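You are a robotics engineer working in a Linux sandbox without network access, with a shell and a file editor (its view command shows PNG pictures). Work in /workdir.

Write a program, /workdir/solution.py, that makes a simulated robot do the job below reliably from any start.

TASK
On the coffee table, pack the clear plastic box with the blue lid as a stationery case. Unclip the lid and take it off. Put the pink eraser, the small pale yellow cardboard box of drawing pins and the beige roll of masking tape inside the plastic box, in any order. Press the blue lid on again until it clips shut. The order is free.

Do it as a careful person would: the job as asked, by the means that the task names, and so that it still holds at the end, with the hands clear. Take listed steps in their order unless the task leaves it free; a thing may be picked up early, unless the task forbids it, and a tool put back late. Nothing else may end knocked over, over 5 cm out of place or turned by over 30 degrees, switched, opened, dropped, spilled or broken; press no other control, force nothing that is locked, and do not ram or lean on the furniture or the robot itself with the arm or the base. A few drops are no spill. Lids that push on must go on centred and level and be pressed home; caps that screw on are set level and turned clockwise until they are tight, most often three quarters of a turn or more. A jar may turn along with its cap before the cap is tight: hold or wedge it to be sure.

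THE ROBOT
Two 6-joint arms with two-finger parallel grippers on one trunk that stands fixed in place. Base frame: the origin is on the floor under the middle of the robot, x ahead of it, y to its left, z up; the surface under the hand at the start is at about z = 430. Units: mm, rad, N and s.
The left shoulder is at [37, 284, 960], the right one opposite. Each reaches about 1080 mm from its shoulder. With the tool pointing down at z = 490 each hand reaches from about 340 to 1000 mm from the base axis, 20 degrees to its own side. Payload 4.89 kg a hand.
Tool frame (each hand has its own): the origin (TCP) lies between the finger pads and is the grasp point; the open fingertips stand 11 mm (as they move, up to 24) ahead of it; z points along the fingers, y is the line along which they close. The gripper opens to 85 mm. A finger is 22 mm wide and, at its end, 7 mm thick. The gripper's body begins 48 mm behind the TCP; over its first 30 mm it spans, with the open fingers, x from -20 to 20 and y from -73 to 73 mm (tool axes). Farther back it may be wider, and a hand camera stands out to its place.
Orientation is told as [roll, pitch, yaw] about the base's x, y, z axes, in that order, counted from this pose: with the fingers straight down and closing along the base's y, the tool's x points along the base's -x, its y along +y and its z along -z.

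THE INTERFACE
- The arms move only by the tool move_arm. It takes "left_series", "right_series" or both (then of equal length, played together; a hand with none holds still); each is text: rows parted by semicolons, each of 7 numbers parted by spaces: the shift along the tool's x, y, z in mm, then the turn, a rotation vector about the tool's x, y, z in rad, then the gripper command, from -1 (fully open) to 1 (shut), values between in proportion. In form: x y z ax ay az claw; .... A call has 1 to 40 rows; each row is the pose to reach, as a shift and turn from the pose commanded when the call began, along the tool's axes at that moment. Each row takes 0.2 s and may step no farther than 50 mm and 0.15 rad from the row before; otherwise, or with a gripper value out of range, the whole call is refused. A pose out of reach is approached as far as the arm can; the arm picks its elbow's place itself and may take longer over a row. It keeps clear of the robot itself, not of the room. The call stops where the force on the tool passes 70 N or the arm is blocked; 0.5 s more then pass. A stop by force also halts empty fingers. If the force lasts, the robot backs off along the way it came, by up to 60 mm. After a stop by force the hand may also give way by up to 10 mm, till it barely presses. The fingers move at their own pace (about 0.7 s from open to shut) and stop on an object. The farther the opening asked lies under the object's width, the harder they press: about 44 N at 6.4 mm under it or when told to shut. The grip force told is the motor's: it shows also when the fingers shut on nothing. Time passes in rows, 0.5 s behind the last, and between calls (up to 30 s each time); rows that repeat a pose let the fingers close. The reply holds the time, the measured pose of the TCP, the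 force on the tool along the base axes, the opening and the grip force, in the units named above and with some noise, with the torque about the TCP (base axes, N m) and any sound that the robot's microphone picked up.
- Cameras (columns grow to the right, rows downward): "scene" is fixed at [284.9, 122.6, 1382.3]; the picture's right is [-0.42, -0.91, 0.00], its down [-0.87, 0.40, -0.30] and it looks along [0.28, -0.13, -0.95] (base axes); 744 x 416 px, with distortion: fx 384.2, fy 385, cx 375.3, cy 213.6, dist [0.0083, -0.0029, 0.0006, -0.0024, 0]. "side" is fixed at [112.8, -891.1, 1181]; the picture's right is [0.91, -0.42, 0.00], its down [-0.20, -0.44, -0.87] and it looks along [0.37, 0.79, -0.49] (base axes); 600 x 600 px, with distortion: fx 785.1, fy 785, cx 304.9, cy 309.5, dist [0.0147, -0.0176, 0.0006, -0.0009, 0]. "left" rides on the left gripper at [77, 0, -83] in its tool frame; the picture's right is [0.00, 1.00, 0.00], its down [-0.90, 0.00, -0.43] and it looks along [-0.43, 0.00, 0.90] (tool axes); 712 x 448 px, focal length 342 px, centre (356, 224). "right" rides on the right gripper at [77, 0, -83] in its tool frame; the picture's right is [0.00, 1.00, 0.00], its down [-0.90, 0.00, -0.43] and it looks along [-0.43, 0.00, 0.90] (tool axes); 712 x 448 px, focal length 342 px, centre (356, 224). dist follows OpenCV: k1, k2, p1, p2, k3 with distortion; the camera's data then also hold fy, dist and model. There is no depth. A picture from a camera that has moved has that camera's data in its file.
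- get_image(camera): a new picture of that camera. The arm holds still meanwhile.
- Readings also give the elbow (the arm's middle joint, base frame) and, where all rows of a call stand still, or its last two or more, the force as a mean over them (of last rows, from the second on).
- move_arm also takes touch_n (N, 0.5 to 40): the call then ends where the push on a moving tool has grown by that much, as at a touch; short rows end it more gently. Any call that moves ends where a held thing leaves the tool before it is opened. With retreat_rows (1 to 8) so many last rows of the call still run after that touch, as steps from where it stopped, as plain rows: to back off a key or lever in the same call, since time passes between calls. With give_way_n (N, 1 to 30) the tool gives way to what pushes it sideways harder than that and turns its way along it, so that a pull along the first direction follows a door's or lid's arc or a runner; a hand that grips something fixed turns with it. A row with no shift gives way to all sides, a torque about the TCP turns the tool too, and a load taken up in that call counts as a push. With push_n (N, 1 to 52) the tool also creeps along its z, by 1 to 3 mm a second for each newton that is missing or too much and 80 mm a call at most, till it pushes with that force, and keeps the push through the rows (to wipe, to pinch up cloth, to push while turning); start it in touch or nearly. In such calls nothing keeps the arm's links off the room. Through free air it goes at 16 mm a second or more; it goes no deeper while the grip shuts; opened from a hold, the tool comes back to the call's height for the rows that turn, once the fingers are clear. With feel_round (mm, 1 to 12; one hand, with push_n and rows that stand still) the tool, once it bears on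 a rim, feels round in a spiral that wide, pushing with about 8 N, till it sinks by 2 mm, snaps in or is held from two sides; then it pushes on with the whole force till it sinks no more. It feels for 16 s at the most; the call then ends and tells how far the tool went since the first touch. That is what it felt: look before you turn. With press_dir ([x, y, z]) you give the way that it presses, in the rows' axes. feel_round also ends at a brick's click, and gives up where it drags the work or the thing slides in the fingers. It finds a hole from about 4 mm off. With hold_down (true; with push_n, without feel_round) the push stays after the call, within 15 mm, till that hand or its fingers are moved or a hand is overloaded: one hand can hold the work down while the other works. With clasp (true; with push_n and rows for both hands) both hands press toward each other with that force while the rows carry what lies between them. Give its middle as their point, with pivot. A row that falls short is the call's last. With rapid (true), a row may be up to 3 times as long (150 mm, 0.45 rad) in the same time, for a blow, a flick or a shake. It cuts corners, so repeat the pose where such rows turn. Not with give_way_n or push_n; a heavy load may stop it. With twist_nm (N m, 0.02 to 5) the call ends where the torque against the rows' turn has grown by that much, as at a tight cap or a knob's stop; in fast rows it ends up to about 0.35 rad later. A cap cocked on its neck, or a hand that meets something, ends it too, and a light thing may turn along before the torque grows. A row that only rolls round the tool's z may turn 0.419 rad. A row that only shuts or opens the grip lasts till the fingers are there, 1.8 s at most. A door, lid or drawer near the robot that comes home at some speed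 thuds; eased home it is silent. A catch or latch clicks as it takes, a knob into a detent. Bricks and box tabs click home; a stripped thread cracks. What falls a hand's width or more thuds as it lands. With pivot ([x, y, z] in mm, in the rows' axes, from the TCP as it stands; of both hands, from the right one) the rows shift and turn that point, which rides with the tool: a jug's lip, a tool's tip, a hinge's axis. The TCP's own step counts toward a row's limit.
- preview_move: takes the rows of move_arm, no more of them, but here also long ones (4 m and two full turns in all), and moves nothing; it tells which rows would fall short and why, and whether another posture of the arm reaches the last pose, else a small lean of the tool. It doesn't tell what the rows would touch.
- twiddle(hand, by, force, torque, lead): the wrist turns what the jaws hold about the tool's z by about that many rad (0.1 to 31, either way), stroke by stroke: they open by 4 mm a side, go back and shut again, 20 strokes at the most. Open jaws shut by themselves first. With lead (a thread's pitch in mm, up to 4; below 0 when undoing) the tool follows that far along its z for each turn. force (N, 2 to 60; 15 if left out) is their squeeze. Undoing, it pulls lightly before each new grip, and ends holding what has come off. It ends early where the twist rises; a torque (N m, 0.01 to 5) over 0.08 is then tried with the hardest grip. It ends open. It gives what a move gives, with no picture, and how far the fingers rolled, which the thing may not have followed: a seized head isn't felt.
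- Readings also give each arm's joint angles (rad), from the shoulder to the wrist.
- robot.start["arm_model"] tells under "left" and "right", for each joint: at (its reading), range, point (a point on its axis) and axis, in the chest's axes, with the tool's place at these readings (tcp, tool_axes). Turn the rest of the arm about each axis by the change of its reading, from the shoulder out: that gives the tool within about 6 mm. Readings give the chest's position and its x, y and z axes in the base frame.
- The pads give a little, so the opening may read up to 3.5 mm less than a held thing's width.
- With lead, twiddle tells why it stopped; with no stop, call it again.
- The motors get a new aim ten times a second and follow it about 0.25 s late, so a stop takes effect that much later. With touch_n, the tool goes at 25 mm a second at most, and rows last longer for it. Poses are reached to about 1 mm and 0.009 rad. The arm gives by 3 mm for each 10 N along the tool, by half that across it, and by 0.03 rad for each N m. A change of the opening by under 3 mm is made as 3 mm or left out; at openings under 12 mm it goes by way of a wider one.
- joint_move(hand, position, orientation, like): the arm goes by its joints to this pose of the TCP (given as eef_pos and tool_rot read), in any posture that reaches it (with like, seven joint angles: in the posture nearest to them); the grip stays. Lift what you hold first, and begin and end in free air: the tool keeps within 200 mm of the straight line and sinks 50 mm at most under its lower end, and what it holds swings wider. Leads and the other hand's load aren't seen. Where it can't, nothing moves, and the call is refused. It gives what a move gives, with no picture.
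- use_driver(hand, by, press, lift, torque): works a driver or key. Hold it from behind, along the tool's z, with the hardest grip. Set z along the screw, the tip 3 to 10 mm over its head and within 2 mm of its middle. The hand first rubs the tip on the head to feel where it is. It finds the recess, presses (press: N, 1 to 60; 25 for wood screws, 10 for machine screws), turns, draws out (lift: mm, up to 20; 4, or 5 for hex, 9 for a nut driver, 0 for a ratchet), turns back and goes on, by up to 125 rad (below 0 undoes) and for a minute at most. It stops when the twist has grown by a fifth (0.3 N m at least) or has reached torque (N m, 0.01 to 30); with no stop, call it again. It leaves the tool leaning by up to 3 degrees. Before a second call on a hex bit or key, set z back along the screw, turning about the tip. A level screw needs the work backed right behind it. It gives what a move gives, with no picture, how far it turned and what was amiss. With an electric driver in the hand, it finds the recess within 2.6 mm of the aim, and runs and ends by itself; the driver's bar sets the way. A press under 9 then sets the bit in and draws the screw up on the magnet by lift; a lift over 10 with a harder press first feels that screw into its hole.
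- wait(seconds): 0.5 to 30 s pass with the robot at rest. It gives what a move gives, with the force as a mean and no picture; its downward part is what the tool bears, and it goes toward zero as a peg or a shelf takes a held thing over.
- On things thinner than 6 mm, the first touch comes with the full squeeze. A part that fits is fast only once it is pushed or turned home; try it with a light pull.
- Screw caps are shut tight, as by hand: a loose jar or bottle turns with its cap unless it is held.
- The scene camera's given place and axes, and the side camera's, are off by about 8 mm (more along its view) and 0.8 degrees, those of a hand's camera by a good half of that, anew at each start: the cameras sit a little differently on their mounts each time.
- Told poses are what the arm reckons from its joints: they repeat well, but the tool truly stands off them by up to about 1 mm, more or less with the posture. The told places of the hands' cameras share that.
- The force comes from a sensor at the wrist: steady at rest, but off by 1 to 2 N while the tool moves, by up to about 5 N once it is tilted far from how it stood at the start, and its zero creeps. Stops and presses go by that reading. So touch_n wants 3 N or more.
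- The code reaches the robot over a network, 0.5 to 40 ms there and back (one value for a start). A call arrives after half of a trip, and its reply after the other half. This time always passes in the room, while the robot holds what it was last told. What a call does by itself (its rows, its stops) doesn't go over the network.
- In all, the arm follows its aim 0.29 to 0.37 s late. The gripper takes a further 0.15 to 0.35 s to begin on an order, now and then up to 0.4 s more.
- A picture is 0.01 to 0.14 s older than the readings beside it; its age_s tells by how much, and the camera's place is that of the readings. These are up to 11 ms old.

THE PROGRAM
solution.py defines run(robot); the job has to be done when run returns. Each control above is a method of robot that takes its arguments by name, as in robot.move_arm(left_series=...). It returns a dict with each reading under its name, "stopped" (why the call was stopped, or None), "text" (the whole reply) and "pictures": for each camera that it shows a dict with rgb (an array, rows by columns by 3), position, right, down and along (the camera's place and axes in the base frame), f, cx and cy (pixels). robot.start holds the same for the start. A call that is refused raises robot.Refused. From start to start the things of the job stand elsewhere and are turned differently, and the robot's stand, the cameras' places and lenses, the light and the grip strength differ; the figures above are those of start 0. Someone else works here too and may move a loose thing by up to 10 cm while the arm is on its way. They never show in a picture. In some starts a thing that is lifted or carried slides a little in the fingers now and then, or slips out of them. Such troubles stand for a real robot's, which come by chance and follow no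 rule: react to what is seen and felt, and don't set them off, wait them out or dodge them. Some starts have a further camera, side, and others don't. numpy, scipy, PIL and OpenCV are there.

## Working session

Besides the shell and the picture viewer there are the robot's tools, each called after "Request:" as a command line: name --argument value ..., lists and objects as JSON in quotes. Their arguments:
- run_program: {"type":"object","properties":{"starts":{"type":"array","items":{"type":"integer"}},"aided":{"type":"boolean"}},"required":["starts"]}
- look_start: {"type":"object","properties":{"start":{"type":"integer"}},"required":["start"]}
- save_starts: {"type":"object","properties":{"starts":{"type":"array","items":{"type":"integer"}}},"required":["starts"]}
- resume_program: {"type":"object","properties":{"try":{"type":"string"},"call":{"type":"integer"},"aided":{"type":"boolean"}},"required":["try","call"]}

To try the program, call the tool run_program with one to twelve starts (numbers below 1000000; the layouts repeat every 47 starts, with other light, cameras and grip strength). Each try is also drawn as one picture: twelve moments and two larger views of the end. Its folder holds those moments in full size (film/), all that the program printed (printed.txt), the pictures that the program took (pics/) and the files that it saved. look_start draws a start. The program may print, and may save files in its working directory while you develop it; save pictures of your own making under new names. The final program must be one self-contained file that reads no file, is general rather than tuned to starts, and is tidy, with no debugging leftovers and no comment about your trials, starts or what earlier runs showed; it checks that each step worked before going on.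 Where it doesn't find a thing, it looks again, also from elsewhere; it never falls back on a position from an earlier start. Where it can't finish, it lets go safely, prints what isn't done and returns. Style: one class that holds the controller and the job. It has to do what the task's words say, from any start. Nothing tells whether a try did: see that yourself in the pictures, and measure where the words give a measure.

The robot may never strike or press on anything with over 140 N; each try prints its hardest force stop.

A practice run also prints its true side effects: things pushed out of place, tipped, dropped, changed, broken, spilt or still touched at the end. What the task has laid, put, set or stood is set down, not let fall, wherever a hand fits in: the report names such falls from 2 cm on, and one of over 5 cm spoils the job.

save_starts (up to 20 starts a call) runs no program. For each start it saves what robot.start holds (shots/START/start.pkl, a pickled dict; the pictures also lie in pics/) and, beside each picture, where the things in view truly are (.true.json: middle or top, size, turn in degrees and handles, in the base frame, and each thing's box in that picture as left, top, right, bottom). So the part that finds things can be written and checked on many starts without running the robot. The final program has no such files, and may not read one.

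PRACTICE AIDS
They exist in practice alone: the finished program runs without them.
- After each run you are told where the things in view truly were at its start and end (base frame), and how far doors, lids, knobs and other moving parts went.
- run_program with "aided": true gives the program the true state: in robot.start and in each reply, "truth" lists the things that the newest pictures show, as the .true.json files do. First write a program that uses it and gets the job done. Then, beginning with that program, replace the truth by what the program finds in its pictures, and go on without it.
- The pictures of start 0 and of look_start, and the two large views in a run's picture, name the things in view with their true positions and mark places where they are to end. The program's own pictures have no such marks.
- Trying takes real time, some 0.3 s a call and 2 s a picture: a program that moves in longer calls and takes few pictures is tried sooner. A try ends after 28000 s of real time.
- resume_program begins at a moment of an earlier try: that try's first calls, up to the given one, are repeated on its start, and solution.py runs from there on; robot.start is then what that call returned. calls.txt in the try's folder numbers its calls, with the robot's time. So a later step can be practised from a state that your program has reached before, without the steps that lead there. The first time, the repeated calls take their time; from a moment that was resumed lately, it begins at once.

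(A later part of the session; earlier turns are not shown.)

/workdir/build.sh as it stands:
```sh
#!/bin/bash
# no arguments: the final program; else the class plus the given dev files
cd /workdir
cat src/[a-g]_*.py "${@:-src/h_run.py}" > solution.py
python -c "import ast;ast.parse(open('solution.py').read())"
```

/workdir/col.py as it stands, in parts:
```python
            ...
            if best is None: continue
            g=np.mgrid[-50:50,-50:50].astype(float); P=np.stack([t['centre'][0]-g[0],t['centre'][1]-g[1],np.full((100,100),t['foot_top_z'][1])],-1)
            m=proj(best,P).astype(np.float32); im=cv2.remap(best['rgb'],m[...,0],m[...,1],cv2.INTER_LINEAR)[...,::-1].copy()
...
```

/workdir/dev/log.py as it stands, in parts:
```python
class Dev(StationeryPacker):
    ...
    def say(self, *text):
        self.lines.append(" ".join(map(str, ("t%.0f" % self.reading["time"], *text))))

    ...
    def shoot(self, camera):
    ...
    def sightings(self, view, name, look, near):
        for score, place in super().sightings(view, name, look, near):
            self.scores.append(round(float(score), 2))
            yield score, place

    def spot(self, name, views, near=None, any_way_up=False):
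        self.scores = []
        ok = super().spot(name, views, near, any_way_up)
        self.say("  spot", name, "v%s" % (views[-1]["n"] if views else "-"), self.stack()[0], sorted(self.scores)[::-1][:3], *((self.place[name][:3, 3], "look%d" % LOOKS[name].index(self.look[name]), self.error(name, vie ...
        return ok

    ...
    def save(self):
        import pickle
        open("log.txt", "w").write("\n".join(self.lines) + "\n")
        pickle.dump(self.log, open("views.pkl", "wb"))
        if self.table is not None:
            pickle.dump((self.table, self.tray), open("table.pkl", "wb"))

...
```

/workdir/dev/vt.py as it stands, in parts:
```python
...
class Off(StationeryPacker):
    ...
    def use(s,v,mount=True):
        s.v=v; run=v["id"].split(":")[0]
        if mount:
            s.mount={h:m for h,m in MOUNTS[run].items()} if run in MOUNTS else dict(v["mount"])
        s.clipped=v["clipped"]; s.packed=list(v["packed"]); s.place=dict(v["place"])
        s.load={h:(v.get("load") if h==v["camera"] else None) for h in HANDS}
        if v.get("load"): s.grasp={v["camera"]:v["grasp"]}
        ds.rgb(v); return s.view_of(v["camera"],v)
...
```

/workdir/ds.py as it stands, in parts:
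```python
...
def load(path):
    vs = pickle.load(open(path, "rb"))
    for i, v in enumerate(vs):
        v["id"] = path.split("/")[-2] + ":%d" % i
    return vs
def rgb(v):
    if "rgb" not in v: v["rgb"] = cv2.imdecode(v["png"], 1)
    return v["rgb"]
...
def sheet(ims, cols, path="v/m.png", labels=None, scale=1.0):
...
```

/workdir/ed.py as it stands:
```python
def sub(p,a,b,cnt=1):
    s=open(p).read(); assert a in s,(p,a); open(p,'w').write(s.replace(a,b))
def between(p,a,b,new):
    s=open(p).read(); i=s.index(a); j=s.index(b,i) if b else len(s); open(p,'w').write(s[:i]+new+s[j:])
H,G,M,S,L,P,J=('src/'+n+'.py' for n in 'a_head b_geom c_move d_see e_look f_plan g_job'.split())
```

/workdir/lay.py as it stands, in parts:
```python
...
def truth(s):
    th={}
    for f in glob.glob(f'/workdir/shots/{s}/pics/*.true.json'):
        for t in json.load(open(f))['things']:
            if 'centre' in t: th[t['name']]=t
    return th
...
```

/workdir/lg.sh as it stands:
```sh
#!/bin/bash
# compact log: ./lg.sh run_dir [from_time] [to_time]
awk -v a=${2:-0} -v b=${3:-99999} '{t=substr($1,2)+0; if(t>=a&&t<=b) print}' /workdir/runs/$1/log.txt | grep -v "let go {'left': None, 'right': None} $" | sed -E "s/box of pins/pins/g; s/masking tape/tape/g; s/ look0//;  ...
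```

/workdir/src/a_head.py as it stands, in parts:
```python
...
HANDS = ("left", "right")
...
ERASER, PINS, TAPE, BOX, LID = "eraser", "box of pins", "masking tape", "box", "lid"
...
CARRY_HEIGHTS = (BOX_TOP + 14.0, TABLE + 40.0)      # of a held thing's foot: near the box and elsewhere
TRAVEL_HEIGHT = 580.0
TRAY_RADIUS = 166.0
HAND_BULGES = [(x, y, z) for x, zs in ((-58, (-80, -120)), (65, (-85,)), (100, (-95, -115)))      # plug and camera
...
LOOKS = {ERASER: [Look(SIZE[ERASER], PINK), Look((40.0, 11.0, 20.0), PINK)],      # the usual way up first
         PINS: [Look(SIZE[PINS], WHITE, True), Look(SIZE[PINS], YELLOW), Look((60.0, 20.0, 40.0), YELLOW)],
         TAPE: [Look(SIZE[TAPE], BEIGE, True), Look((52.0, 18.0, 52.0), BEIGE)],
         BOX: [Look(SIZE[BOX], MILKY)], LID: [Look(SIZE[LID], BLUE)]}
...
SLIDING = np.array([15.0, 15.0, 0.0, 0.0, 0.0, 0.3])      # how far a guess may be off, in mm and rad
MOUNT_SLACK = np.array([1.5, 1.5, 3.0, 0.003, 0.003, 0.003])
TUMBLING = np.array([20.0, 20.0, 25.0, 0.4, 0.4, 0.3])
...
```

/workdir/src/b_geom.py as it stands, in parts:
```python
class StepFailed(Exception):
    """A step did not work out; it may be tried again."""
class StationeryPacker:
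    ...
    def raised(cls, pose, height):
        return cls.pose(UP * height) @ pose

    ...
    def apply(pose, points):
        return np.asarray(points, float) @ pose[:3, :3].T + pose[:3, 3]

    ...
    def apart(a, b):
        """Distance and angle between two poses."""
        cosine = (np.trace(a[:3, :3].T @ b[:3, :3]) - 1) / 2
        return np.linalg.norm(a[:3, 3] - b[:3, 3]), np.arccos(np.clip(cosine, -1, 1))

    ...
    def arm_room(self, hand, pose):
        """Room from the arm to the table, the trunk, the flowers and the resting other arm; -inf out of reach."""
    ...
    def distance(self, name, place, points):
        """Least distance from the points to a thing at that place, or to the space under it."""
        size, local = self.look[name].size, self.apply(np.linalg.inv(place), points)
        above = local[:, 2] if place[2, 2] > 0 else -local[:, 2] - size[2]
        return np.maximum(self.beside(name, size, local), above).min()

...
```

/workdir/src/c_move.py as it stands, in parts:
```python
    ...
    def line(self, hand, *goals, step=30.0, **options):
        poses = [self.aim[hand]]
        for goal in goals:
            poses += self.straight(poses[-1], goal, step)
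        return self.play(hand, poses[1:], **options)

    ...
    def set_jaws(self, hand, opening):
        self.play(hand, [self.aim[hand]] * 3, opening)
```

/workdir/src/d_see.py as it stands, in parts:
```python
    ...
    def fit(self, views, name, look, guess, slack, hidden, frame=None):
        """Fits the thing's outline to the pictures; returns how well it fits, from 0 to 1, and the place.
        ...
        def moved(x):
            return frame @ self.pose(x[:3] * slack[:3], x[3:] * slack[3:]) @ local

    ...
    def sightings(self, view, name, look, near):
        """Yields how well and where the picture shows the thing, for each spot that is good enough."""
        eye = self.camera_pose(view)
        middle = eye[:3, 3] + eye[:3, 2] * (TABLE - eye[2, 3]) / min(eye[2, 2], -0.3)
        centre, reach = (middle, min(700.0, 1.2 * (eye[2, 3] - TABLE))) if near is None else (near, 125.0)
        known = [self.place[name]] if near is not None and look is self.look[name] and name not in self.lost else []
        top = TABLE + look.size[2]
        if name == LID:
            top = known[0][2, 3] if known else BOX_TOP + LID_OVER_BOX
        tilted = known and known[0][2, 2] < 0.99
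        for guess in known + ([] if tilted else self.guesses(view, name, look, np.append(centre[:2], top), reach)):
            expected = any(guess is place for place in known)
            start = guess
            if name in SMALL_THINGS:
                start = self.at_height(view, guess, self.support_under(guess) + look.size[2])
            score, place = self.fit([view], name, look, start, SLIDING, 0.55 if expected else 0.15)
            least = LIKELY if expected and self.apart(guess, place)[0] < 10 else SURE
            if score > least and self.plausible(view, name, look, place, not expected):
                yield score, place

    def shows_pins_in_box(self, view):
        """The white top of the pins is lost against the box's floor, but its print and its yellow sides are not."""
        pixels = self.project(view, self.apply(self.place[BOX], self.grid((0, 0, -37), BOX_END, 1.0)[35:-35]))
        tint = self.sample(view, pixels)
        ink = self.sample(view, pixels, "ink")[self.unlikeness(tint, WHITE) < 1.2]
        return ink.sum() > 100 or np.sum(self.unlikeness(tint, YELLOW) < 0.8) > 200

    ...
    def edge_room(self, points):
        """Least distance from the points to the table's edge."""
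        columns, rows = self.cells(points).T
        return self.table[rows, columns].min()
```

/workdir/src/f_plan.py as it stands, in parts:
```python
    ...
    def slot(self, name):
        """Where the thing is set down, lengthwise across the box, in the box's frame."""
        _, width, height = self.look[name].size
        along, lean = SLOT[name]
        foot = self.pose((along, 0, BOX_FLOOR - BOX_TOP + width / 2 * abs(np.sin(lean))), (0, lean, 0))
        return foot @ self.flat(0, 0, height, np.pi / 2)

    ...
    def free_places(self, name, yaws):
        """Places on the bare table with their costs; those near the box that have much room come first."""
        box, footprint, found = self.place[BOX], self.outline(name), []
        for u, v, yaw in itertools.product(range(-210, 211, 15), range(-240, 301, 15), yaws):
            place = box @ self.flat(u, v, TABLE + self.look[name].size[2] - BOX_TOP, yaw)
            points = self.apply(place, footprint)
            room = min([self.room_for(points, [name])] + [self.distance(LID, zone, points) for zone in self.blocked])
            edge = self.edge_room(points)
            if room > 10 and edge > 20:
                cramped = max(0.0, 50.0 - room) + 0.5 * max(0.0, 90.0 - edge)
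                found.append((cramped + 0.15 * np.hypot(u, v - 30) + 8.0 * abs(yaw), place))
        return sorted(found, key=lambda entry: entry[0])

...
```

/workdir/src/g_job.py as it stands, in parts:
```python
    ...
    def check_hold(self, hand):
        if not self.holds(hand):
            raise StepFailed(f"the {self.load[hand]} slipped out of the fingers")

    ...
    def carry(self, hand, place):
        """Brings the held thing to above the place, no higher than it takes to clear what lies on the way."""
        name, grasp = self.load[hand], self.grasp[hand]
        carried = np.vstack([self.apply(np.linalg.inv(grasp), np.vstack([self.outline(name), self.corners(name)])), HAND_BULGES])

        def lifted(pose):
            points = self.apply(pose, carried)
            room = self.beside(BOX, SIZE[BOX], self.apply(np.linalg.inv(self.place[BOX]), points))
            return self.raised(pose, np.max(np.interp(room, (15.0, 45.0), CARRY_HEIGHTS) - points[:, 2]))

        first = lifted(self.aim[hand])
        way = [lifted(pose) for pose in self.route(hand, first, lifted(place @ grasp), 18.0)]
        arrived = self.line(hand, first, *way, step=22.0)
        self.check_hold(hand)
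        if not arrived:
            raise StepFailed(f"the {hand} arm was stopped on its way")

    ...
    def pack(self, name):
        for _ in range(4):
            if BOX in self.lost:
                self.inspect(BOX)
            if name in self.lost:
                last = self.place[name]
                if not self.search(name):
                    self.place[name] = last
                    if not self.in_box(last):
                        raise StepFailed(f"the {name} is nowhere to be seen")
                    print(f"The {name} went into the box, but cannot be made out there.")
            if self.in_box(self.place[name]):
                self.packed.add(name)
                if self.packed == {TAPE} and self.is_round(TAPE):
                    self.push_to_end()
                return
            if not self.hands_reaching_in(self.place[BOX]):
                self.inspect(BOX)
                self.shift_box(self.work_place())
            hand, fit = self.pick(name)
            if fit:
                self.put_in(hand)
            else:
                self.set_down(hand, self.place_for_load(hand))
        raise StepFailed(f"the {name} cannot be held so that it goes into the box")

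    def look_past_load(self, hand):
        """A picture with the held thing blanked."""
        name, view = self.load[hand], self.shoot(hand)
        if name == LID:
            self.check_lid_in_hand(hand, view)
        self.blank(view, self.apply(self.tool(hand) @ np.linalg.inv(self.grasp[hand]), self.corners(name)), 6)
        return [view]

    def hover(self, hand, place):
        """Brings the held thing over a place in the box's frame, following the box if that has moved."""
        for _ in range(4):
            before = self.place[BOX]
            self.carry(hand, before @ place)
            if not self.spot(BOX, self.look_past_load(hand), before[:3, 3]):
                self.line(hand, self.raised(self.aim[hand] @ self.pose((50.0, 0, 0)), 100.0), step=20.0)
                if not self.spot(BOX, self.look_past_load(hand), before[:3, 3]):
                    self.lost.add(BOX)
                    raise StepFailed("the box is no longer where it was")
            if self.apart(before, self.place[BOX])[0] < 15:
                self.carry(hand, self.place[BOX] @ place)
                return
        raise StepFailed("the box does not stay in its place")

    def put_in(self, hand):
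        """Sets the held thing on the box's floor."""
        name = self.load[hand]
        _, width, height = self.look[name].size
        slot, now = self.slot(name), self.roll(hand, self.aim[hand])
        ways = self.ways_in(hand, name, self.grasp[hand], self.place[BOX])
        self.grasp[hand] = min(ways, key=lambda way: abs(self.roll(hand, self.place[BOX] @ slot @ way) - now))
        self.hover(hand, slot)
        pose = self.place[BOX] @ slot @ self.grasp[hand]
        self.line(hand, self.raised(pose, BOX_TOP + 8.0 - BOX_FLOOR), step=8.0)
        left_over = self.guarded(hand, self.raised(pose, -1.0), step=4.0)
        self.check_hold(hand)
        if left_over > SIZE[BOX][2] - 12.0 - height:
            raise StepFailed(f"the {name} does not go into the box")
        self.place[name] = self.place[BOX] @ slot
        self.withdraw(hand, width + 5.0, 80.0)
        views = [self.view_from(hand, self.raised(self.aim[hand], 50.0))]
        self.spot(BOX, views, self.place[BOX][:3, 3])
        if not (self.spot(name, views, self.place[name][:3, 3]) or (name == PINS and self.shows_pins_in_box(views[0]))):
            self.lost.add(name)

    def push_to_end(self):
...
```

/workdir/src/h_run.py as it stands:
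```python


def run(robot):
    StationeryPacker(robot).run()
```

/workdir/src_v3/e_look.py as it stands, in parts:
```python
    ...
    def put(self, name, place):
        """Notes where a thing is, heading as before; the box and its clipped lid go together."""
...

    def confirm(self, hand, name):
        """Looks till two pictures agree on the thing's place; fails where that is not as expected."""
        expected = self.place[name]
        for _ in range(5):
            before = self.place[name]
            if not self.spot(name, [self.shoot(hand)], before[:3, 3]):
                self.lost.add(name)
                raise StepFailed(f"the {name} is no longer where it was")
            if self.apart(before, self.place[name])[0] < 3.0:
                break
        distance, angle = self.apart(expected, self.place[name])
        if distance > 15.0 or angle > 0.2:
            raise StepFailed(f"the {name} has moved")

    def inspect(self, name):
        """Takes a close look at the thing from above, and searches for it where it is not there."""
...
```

```bash
cd /workdir && cat > /tmp/x.py <<'E'
from ed import *
sub(H,"MOUNT_SLACK =","ZOOMING = np.array([15.0, 15.0, 15.0, 0.0, 0.0, 0.3])     # the same for a camera whose seat is not yet known\nMOUNT_SLACK =")
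sub(S,'''        tilted = known and known[0][2, 2] < 0.99
''','''        tilted = known and known[0][2, 2] < 0.99
        unseated = view["camera"] in HANDS and not self.mount[view["camera"]].any()
        slack = ZOOMING if unseated and name == LID and self.clipped else SLIDING
''')
sub(S,"self.fit([view], name, look, start, SLIDING, 0.55 if expected else 0.15)","self.fit([view], name, look, start, slack, 0.55 if expected else 0.15)")
between(J,"    def hover(self","    def put_in",'''    def watch_box(self, hand):
        """Looks for the box past the held thing; where it has gone, also from higher up on both sides."""
        start = self.aim[hand]
        for aside, up in ((0.0, 0.0), (50.0, 100.0), (-120.0, 100.0)):
            pose = self.raised(start @ self.pose((aside, 0, 0)), up)
            if up and self.arm_room(hand, pose) > 10:
                self.line(hand, pose, step=20.0)
                self.check_hold(hand)
            if self.spot(BOX, self.look_past_load(hand), self.place[BOX][:3, 3]):
                return
        self.lost.add(BOX)
        raise StepFailed("the box is no longer where it was")

    def hover(self, hand, place):
        """Brings the held thing over a place in the box's frame, following the box if that has moved."""
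        for _ in range(4):
            before = self.place[BOX]
            self.carry(hand, before @ place)
            self.watch_box(hand)
            if self.apart(before, self.place[BOX])[0] < 15:
                self.carry(hand, self.place[BOX] @ place)
                return
        raise StepFailed("the box does not stay in its place")

''')
sub(J,'''        self.spot(BOX, views, self.place[BOX][:3, 3])
        if not (self.spot(name, views, self.place[name][:3, 3]) or (name == PINS and self.shows_pins_in_box(views[0]))):
            self.lost.add(name)
''','''        if not (self.spot(BOX, views, self.place[BOX][:3, 3]) and self.spot_in_box(name, views[0])):
            self.lost.add(name)
''')
sub(L,'''    def confirm(''','''    def spot_in_box(self, name, view):
        """Looks for a thing that has just gone into the box."""
        if self.spot(name, [view], self.place[name][:3, 3]):
            return True
        if name == PINS and self.shows_pins_in_box(view):
            self.put(PINS, self.place[BOX] @ self.slot(PINS))
            return True
        return False

    def confirm(''')
sub(J,'''            if BOX in self.lost:
                self.inspect(BOX)
            if name in self.lost:
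''','''            if self.lost & {BOX, name}:
                self.inspect(BOX)
            if name in self.lost:
''')
sub(J,'''        """Brings the held thing to above the place, no higher than it takes to clear what lies on the way."""''',
 '''        """Brings the held thing to above the place, no higher than it takes to clear what may lie on the way."""''')
sub(J,"np.interp(room, (15.0, 45.0), CARRY_HEIGHTS)","np.interp(room - MOST_MOVED, (15.0, 45.0), CARRY_HEIGHTS)")
sub(H,"TRAY_RADIUS =","MOST_MOVED = 100.0       # how far someone else may have moved a thing\nTRAY_RADIUS =")
sub(P,'''            edge = self.edge_room(points)
''','''            if BOX in self.lost:
                room = min(room, self.distance(BOX, box, points) - MOST_MOVED)
            edge = self.edge_room(points)
''')
E
python /tmp/x.py; cat > /tmp/y.py <<'E'
exec(open('/workdir/dev/vt.py').read())
j=Off()
T={61:(683,41),62:(693,31),68:(644,80),69:(648,76),63:(642,82),60:(779,-55)}
for s,t in T.items():
    al=ds.load(f"runs/030_start{s}/views.pkl"); out=[]
    for v in al[3:16]:
        if v["camera"]=="scene" or v["mount"][v["camera"]].any(): continue
        view=j.use(v); j.lost=set(v["lost"]); j.tray=v["tray"]
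        f=list(j.sightings(view,LID,LOOKS[LID][0],None if LID in j.lost else v["place"][LID][:3,3]))
        out.append("%s %.2f/%.0f/%+.0f"%(v["camera"][0],f[0][0],np.linalg.norm(f[0][1][:2,3]-t),f[0][1][2,3]-498) if f else "-")
    print(s,out)
E
python /tmp/y.py; for s in 63 67 70; do ./lg.sh 030_start$s | grep -A5 "left the tool" | cut -c1-120; done
```

```text
61 ['l 0.96/3/+7', 'l 0.95/3/+7', 'l 0.96/3/+7', 'l 0.96/3/+7', '-', '-', '-', '-', 'r 0.63/6/-4', '-', '-', '-']
62 ['l 0.97/2/+5', 'l 0.98/2/+5', 'l 0.97/2/+5', 'l 0.99/2/+4', 'l 0.97/2/+5', 'l 0.98/2/+5', 'l 0.97/2/+5', '-', '-', 'l 0.89/1/+4', 'l 0.99/1/+5', '-']
68 ['l 0.98/5/-9', 'l 0.98/6/-10', 'l 0.99/6/-10', 'l 0.99/6/-9', '-', '-', '-', '-', '-', '-', '-', '-']
69 ['l 0.98/5/+5', 'l 0.97/5/+4', 'l 0.97/5/+4', 'l 0.98/5/+4', 'l 0.97/5/+4', '-', 'l 0.95/6/+3', 'l 0.91/7/+5', 'l 0.97/7/+5', 'l 0.93/5/+4', 'l 0.95/6/+4', '-']
63 ['l 0.97/7/-1', 'l 0.97/4/-1', 'l 0.94/6/-1', 'l 0.99/7/-1', '-', 'l 0.50/8/-1', 'r 0.96/5/-1', 'r 0.94/5/-1', 'r 0.96/4/-1', 'r 0.78/8/+13', 'r 0.93/3/-5']
60 ['r 0.98/2/-4', 'r 0.98/1/-3', 'r 0.92/2/-3', 'r 0.98/1/-3', 'r 0.79/11/+11', 'r 0.62/2/-2', 'l 0.98/6/+1', 'l 0.93/7/+0', 'l 0.98/7/+1', 'l 0.52/5/+6', 'l 0.91/7/-3']
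t120 stopped in row 7 (left hand): the held thing left the tool
t120 touch in set_down left left 0.7 [498.7 191.7 489. ]
t120 let go {'left': 'lid', 'right': None} the lid slipped out of the fingers
t151 examined True v22 [546.4 177.2 457.2] tilt 0.3 
t151 STEP pack tape
t163 spot tape v23 confirm [0.96, 0.96] [719. 253.6 448. ] 
t152 stopped in row 7 (left hand): the held thing left the tool
t152 let go {'left': 'tape', 'right': None} the tape slipped out of the fingers
t159 spot tape v23 search [0.74] [721.8 187.6 448. ] 
t162 spot tape v24 search [0.81] [721.6 187.6 448. ] 
t166 spot tape v25 confirm [0.85, 0.85] [721.9 187.2 448. ] 
t168 spot tape v26 confirm [0.9, 0.89] [721.7 187. 448. ] 
t239 stopped in row 5 (left hand): the held thing left the tool
t239 let go {'left': 'pins', 'right': None} the pins slipped out of the fingers
t245 spot pins v31 search [0.92] [465.9 45.2 450. ] 
t248 spot pins v32 search [0.96] [465.6 46.1 450. ] 
t251 spot pins v33 confirm [0.97, 0.97] [465.5 45.9 450. ] 
t254 spot pins v34 confirm [0.97, 0.97] [465.4 46.4 450. ] 
```

```bash
cd /workdir && cat > dev/x5.py <<'E'


class Clumsy(Dev):
    """Practice: lets each thing go once over the box's rim."""
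    def hover(self, hand, place):
        name = self.load[hand]
        if name in self.fumbles:
            self.fumbles.remove(name); r = self.rng
            side = r.choice([-1, 1])
            v = -r.uniform(52, 75) if name == LID else side * (43 + r.uniform(-0.3, 0.35) * self.look[name].size[0] * 0.7)
            where = self.pose((r.uniform(-20, 20), v, 0), (0, 0, r.uniform(-0.5, 0.5) * (0.4 if name == LID else 1))) @ place @ self.pose((0, 0, 0))
            if name == LID: where[1, 3] = v
            self.carry(hand, self.place[BOX] @ where)
            self.set_jaws(hand, self.width[hand] + 25)
            self.set_jaws(hand, self.width[hand] + 25)
            self.shoot(hand)
            t = self.truth[self.NAMES[name]]
            print("let go", name, "at v %.0f ->" % v, self.apply(np.linalg.inv(self.place[BOX]), t["centre"]).round(), "tilt", t["tilt"], t["foot_top_z"], "" if self.NAMES[name] in self.fresh else "(stale)")
            self.say("FUMBLE", name)
            self.check_hold(hand)
        super().hover(hand, place)


def run(robot):
    job = Clumsy(robot)
    job.fumbles = [TAPE, ERASER, PINS, LID]
    job.rng = np.random.default_rng(int(abs(robot.start["left_eef_pos"][0]) * 10))
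    try:
        job.run()
    finally:
        job.save()
E
./build.sh dev/log.py dev/x5.py
```

```text
(no output)
```

Request:
run_program --starts '[61,62,68,71,2,33]' --aided true

```text
start 61: the program ran to its end; ended at 1271 s after 794 calls; force stops 0; side effects: none; picture: runs/031_start61/film.png
truly, at the start (base frame, mm): food box middle [683.0, 41.0, 460.0], turned -135.0 degrees; pink eraser middle [615.0, -88.0, 435.0], turned 41.0 degrees; drawing pin box middle [578.0, 129.0, 440.0], turned -60.0 degrees; masking tape roll middle [777.0, 264.0, 439.0], turned 96.0 degrees; lid middle [683.0, 41.0, 489.0], turned -135.0 degrees; tied bunch of tulips middle [979.0, -215.0, 678.0], turned -135.0 degrees
truly, at the end (base frame, mm): food box middle [684.0, 41.0, 460.0], turned -135.0 degrees; pink eraser middle [615.0, -88.0, 435.0], turned 41.0 degrees; drawing pin box middle [578.0, 129.0, 440.0], turned -60.0 degrees; masking tape roll middle [640.0, 59.0, 500.0], turned 58.0 degrees
truly, parts that move: hearth-side table leaf turns from 0 (shut) to 90 (open) degrees: -0 at the start, -0 to -0 on the way, -0 at the end; sofa-side table leaf turns from 0 (shut) to 90 (open) degrees: -0 at the start, -0 to -0 on the way, -0 at the end; hearth-side leaf support slides from 0 (shut) to 150 (open) mm: 0 at the start, 0 to 0 on the way, 0 at the end
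let go masking tape at v 44 -> [-19.  44.   9.] tilt 0 [491.0, 509.0] 
Trying again: the masking tape slipped out of the fingers.
Trying again: the masking tape is nowhere to be seen.
Trying again: the masking tape is nowhere to be seen.
Trying again: the masking tape is nowhere to be seen.
Trying again: the masking tape is nowhere to be seen.
Trying again: the masking tape is nowhere to be seen.
Trying again: the masking tape is nowhere to be seen.
Trying again: the masking tape is nowhere to be seen.
Giving up: the masking tape is nowhere to be seen. Not done: pack the masking tape, pack the eraser, pack the box of pins, clip the lid on, put the box back.

start 62: the program ran to its end; ended at 529 s after 328 calls; force stops 0; side effects: none; picture: runs/031_start62/film.png
truly, at the start (base frame, mm): food box middle [693.0, 31.0, 460.0], turned -135.0 degrees; pink eraser middle [716.0, -314.0, 435.0], turned -20.0 degrees; drawing pin box middle [388.0, -18.0, 440.0], turned -150.0 degrees; masking tape roll middle [779.0, 202.0, 439.0], turned 54.0 degrees; lid middle [693.0, 31.0, 489.0], turned -135.0 degrees; tied bunch of tulips middle [989.0, -225.0, 678.0], turned -135.0 degrees
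truly, at the end (base frame, mm): food box middle [682.0, 31.0, 460.0], turned -135.0 degrees; pink eraser middle [716.0, 66.0, 439.0], turned -45.0 degrees; drawing pin box middle [692.0, 42.0, 444.0], turned -45.0 degrees; masking tape roll middle [649.0, 4.0, 443.0], turned 82.0 degrees
truly, parts that move: sofa-side leaf support slides from 0 (shut) to 150 (open) mm: 0 at the start, 0 to 0 on the way, 0 at the end; hearth-side table leaf turns from 0 (shut) to 90 (open) degrees: -0 at the start, -0 to -0 on the way, -0 at the end; sofa-side table leaf turns from 0 (shut) to 90 (open) degrees: -0 at the start, -0 to -0 on the way, -0 at the end
let go masking tape at v -38 -> [ -8.   7. -48.] tilt 180 [434.0, 452.0] 
Trying again: the masking tape slipped out of the fingers.
let go eraser at v -51 -> [ 108. -136.  -56.] tilt 0 [430.0, 441.0] 
Trying again: the eraser slipped out of the fingers.
let go box of pins at v -58 -> [-248.  175.  -51.] tilt 0 [430.0, 450.0] (stale)
Trying again: the box of pins slipped out of the fingers.
let go lid at v -57 -> [ -2. -70. -21.] tilt 45 [430.0, 511.0] 
Trying again: the lid slipped out of the fingers.

start 68: the program ran to its end; ended at 1533 s after 894 calls; force stops 0; side effects: none; picture: runs/031_start68/film.png
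truly, at the start (base frame, mm): food box middle [644.0, 80.0, 460.0], turned -135.0 degrees; pink eraser middle [481.0, -68.0, 435.0], turned 46.0 degrees; drawing pin box middle [416.0, 97.0, 440.0], turned 85.0 degrees; masking tape roll middle [526.0, 154.0, 439.0], turned -13.0 degrees; tied bunch of tulips middle [940.0, -176.0, 678.0], turned -135.0 degrees; frosted candle glass middle [866.0, -222.0, 472.0], turned -135.0 degrees; glass jar with ribbon middle [940.0, -176.0, 521.0], turned -160.0 degrees; lid middle [644.0, 80.0, 489.0], turned -135.0 degrees; round silver tray middle [975.0, -183.0, 441.0], turned -135.0 degrees
truly, at the end (base frame, mm): food box middle [642.0, 77.0, 460.0], turned -134.0 degrees; pink eraser middle [637.0, 133.0, 496.0], turned 136.0 degrees; food box top [642.0, 77.0, 434.0], turned -134.0 degrees; drawing pin box middle [416.0, 97.0, 440.0], turned 85.0 degrees; masking tape roll middle [611.0, 46.0, 443.0], turned 126.0 degrees
truly, parts that move: hearth-side table leaf turns from 0 (shut) to 90 (open) degrees: -0 at the start, -0 to -0 on the way, -0 at the end; sofa-side table leaf turns from 0 (shut) to 90 (open) degrees: -0 at the start, -0 to -0 on the way, -0 at the end; hearth-side leaf support slides from 0 (shut) to 150 (open) mm: 0 at the start, 0 to 0 on the way, 0 at the end
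let go masking tape at v -54 -> [-33. -84. -52.] tilt 180 [430.0, 448.0] 
Trying again: the masking tape slipped out of the fingers.
let go eraser at v 40 -> [34. 42.  5.] tilt 0 [491.0, 502.0] 
Trying again: the eraser slipped out of the fingers.
Trying again: the eraser is nowhere to be seen.
Trying again: the eraser is nowhere to be seen.
Trying again: the eraser is nowhere to be seen.
Trying again: the eraser is nowhere to be seen.
Trying again: the eraser is nowhere to be seen.
Trying again: the eraser is nowhere to be seen.
Trying again: the eraser is nowhere to be seen.
Giving up: the eraser is nowhere to be seen. Not done: pack the eraser, pack the box of pins, clip the lid on, put the box back.

start 71: the program ran to its end; ended at 967 s after 606 calls; force stops 1, the hardest at 70 N; side effects: none; picture: runs/031_start71/film.png
truly, at the start (base frame, mm): food box middle [742.0, 35.0, 460.0], turned -135.0 degrees; pink eraser middle [671.0, -101.0, 435.0], turned 30.0 degrees; drawing pin box middle [532.0, 84.0, 440.0], turned -74.0 degrees; masking tape roll middle [623.0, -25.0, 439.0], turned -151.0 degrees; lid middle [742.0, 35.0, 489.0], turned -135.0 degrees
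truly, at the end (base frame, mm): food box middle [720.0, 43.0, 460.0], turned -138.0 degrees; pink eraser middle [725.0, 58.0, 439.0], turned 92.0 degrees; food box top [720.0, 43.0, 434.0], turned -138.0 degrees; drawing pin box middle [755.0, 63.0, 470.0], turned -178.0 degrees; masking tape roll middle [729.0, 19.0, 460.0], turned -140.0 degrees
truly, parts that move: sofa-side table leaf turns from 0 (shut) to 90 (open) degrees: -0 at the start, -0 to -0 on the way, -0 at the end; hearth-side table leaf turns from 0 (shut) to 90 (open) degrees: -0 at the start, -0 to -0 on the way, -0 at the end; hearth-side leaf support slides from 0 (shut) to 150 (open) mm: 0 at the start, 0 to 0 on the way, 0 at the end
Trying again: the lid slipped out of the fingers.
let go masking tape at v -39 -> [ -8. -28. -31.] tilt 90 [429.0, 491.0] 
Trying again: the masking tape slipped out of the fingers.
The masking tape went into the box, but cannot be made out there.
let go eraser at v 51 -> [ 15.   5. -52.] tilt 180 [434.0, 445.0] 
Trying again: the eraser slipped out of the fingers.
let go box of pins at v 31 -> [ 38.  -9. -20.] tilt 97 [434.0, 507.0] 
Trying again: the box of pins slipped out of the fingers.
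The box of pins went into the box, but cannot be made out there.
let go lid at v -59 -> [ 14. -65. -19.] tilt 49 [430.0, 514.0] 
Trying again: the lid slipped out of the fingers.
Trying again: the lid slipped out of the fingers.
Trying again: the lid slipped out of the fingers.
Trying again: the lid slipped out of the fingers.
Trying again: the lid's recess is not where it was seen.
Trying again: the lid's recess is not where it was seen.
Trying again: the lid's recess is not where it was seen.
Trying again: the lid's recess is not where it was seen.
Giving up: the lid's recess is not where it was seen. Not done: clip the lid on, put the box back.

start 2: the program ran to its end; ended at 1525 s after 944 calls; force stops 0; side effects: none; picture: runs/031_start2/film.png
truly, at the start (base frame, mm): food box middle [622.0, -85.0, 460.0], turned -135.0 degrees; pink eraser middle [723.0, -165.0, 435.0], turned 127.0 degrees; drawing pin box middle [458.0, -90.0, 440.0], turned -7.0 degrees; masking tape roll middle [569.0, 257.0, 439.0], turned -30.0 degrees; tied bunch of tulips middle [918.0, -341.0, 678.0], turned -135.0 degrees; frosted candle glass middle [844.0, -387.0, 472.0], turned -135.0 degrees; glass jar with ribbon middle [918.0, -341.0, 521.0], turned -160.0 degrees; lid middle [622.0, -85.0, 489.0], turned -135.0 degrees; round silver tray middle [953.0, -348.0, 441.0], turned -135.0 degrees
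truly, at the end (base frame, mm): food box middle [619.0, -91.0, 460.0], turned -134.0 degrees; pink eraser middle [652.0, -55.0, 439.0], turned 136.0 degrees; food box top [619.0, -91.0, 434.0], turned -134.0 degrees; drawing pin box middle [684.0, -146.0, 460.0], turned 134.0 degrees; masking tape roll middle [587.0, -121.0, 443.0], turned -156.0 degrees
truly, parts that move: hearth-side table leaf turns from 0 (shut) to 90 (open) degrees: -0 at the start, -0 to -0 on the way, -0 at the end; sofa-side table leaf turns from 0 (shut) to 90 (open) degrees: -0 at the start, -0 to -0 on the way, -0 at the end; hearth-side leaf support slides from 0 (shut) to 150 (open) mm: 0 at the start, 0 to 0 on the way, 0 at the end; sofa-side leaf support slides from 0 (shut) to 150 (open) mm: 0 at the start, 0 to 0 on the way, 0 at the end
let go masking tape at v -52 -> [-17. -94. -52.] tilt 180 [430.0, 448.0] 
Trying again: the masking tape slipped out of the fingers.
let go eraser at v 46 -> [  14. -127.  -56.] tilt 0 [430.0, 441.0] (stale)
Trying again: the eraser slipped out of the fingers.
let go box of pins at v -57 -> [  6. -86. -31.] tilt 90 [430.0, 490.0] 
Trying again: the box of pins slipped out of the fingers.
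Trying again: the box of pins is nowhere to be seen.
Trying again: the box of pins is nowhere to be seen.
Trying again: the box of pins is nowhere to be seen.
Trying again: the box of pins is nowhere to be seen.
Trying again: the box of pins is nowhere to be seen.
Trying again: the box of pins is nowhere to be seen.
Trying again: the box of pins is nowhere to be seen.
Giving up: the box of pins is nowhere to be seen. Not done: pack the box of pins, clip the lid on, put the box back.

start 33: the program ran to its end; ended at 1103 s after 734 calls; force stops 0; side effects: none; picture: runs/031_start33/film.png
truly, at the start (base frame, mm): food box middle [808.0, -13.0, 460.0], turned -135.0 degrees; pink eraser middle [888.0, -206.0, 435.0], turned -132.0 degrees; drawing pin box middle [639.0, 233.0, 440.0], turned -75.0 degrees; masking tape roll middle [539.0, 75.0, 439.0], turned -119.0 degrees; lid middle [808.0, -13.0, 489.0], turned -135.0 degrees; hearth-side table leaf middle [629.0, -248.0, 298.0], turned to -0.0 degrees (shut 0.0, open 90.0); tied bunch of tulips middle [1103.0, -269.0, 678.0], turned -135.0 degrees
truly, at the end (base frame, mm): food box middle [808.0, -13.0, 460.0], turned -135.0 degrees; pink eraser middle [888.0, -206.0, 435.0], turned -132.0 degrees; food box top [808.0, -13.0, 434.0], turned -135.0 degrees; drawing pin box middle [639.0, 233.0, 440.0], turned -75.0 degrees; masking tape roll middle [760.0, -4.0, 500.0], turned -162.0 degrees
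truly, parts that move: hearth-side table leaf turns from 0 (shut) to 90 (open) degrees: -0 at the start, -0 to -0 on the way, -0 at the end; sofa-side table leaf turns from 0 (shut) to 90 (open) degrees: -0 at the start, -0 to -0 on the way, -0 at the end; hearth-side leaf support slides from 0 (shut) to 150 (open) mm: 0 at the start, 0 to 0 on the way, 0 at the end
let go masking tape at v 38 -> [-28.  40.   9.] tilt 0 [491.0, 509.0] 
Trying again: the masking tape slipped out of the fingers.
Trying again: the masking tape is nowhere to be seen.
Trying again: the masking tape is nowhere to be seen.
Trying again: the masking tape is nowhere to be seen.
Trying again: the masking tape is nowhere to be seen.
Trying again: the masking tape is nowhere to be seen.
Trying again: the masking tape is nowhere to be seen.
Trying again: the masking tape is nowhere to be seen.
Giving up: the masking tape is nowhere to be seen. Not done: pack the masking tape, pack the eraser, pack the box of pins, clip the lid on, put the box back.
```

```bash
cd /workdir && ./lg.sh 031_start71 | awk '/STEP shut/{p=1} p' | grep -v -E "spot (lid|box) .*(confirm|inspect)" | sed -E "s/'centre': //; s/'yaw'.*'tilt'/tilt/; s/'foot_top_z'//" | cut -c1-135 | head -44; cat > /tmp/y.py <<'E'
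import ds
def after(run,word,k):
    al=ds.load(f"runs/{run}/views.pkl"); c=[v for v in al if word in v["stack"] and v["camera"]!="scene"]
    return c[k]
vs=[after("031_start61","search:masking tape",0),after("031_start68","search:eraser",0),after("031_start2","search:box of pins",0),after("031_start71","search:masking tape",0),after("031_start71","search:box of pins",0),ds.load("runs/031_start71/views.pkl")[-1]]
ds.sheet([ds.rgb(v) for v in vs],3,labels=[v["id"] for v in vs],scale=0.65)
E
python /tmp/y.py
```

```text
t593 STEP shut_box
t597 lid grasp left long lean 0 fit True cost 11
t614 touch in pinch_lid left left 9.9 [708.8 154.2 475.8]
t617 grip left lid gap 11.8 42.5
t625 FUMBLE lid
t625 let go {'left': 'lid', 'right': None} the lid slipped out of the fingers
t647 examined True v99 [805.6 -10.3 477.1] tilt 48.3 {[800.0, -7.0, 472.0], tilt: 49, : [430.0, 514.0]}
t647 lid grasp right long lean 35 fit False cost 252
t668 touch in pinch_lid right left 8.2 [786.3 -11.5 521.4]
t671 grip right lid gap 11.8 43.0
t671 set down lid [-120. 150.]
t684 lid in hand v102 changed by 6.0 0.093 [555.4 60.7 525.4] [557.0, 62.0, 517.0] [500.0, 534.0] 5
t693 right hand out of reach, approached as far as the arm can: row 3 (row 3: joint 3 at its end (1 is at the shoulder); short by 11.0 
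t697 lid grasp left long lean 0 fit True cost 15
t712 touch in pinch_lid left left 9.9 [587.7 32.2 475.9]
t715 grip left lid gap 11.8 43.0
t719 lid in hand v106 changed by 0.0 0.000 [678.9 105.9 532.1] [678.0, 105.0, 522.0] [513.0, 531.0] 0
t719 spot box v106 watch_box [0.95] [744.4 33.4 491. ] err [0.2 -0.7 0. ] y0
t732 touch in lay_lid_on left left 2.9 [779.5 -9.8 524.9]
t736 stopped in row 7 (left hand): the force on the tool passed its limit at 70 N (the readings are from after the stop)
t736 let go {'left': 'lid', 'right': None} the lid slipped out of the fingers
t758 examined True v110 [746.5 22.4 505.8] tilt 14.7 {[744.0, 24.0, 498.0], tilt: 15, : [473.0, 524.0]}
t758 lid grasp left long lean 0 fit True cost 9
t770 touch in pinch_lid left left 11.2 [722.3 50.3 535.8]
t773 grip left lid gap 11.8 43.1
t776 lid in hand v113 changed by 0.0 0.000 [811.9 -39.8 531.5] [811.0, -41.0, 522.0] [512.0, 531.0] 1
t776 spot box v113 watch_box [0.8] [731.9 43.5 491. ] err [-1.7 0.9 0. ] y-0
t778 lid in hand v114 changed by 0.0 0.000 [799. -29.8 531.3] [798.0, -31.0, 522.0] [512.0, 531.0] 1
t778 spot box v114 watch_box [0.96] [732. 43.5 491. ] err [-1.8 1. 0. ] y-0
t794 stopped in row 7 (left hand): the held thing left the tool
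t794 let go {'left': 'lid', 'right': None} the lid slipped out of the fingers
t816 examined True v118 [718.4 51.7 502.9] tilt 18.6 {[719.0, 49.0, 496.0], tilt: 18, : [472.0, 519.0]}
t816 lid grasp left long lean 0 fit True cost 9
t828 touch in pinch_lid left left 10.4 [742.1 25.8 535.1]
t831 grip left lid gap 11.8 42.7
t834 lid in hand v121 changed by 0.0 0.000 [663.1 117.3 531.7] [662.0, 116.0, 522.0] [513.0, 532.0] 1
t834 spot box v121 watch_box [0.95, 0.74] [736.1 32. 491. ] err [-0.1 0.1 0. ] y-0
t849 stopped in row 7 (left hand): the held thing left the tool
t849 let go {'left': 'lid', 'right': None} the lid slipped out of the fingers
t872 examined True v125 [766.4 -3.3 477.6] tilt 49.3 {[761.0, 1.0, 473.0], tilt: 49, : [430.0, 515.0]}
t872 lid grasp right long lean 20 fit False cost 187
t895 touch in pinch_lid right left 18.0 [790.6 -47.5 464.5]
t895 let go {'left': None, 'right': None} the lid's recess is not where it was seen
t902 lid grasp right long lean 20 fit False cost 187
```

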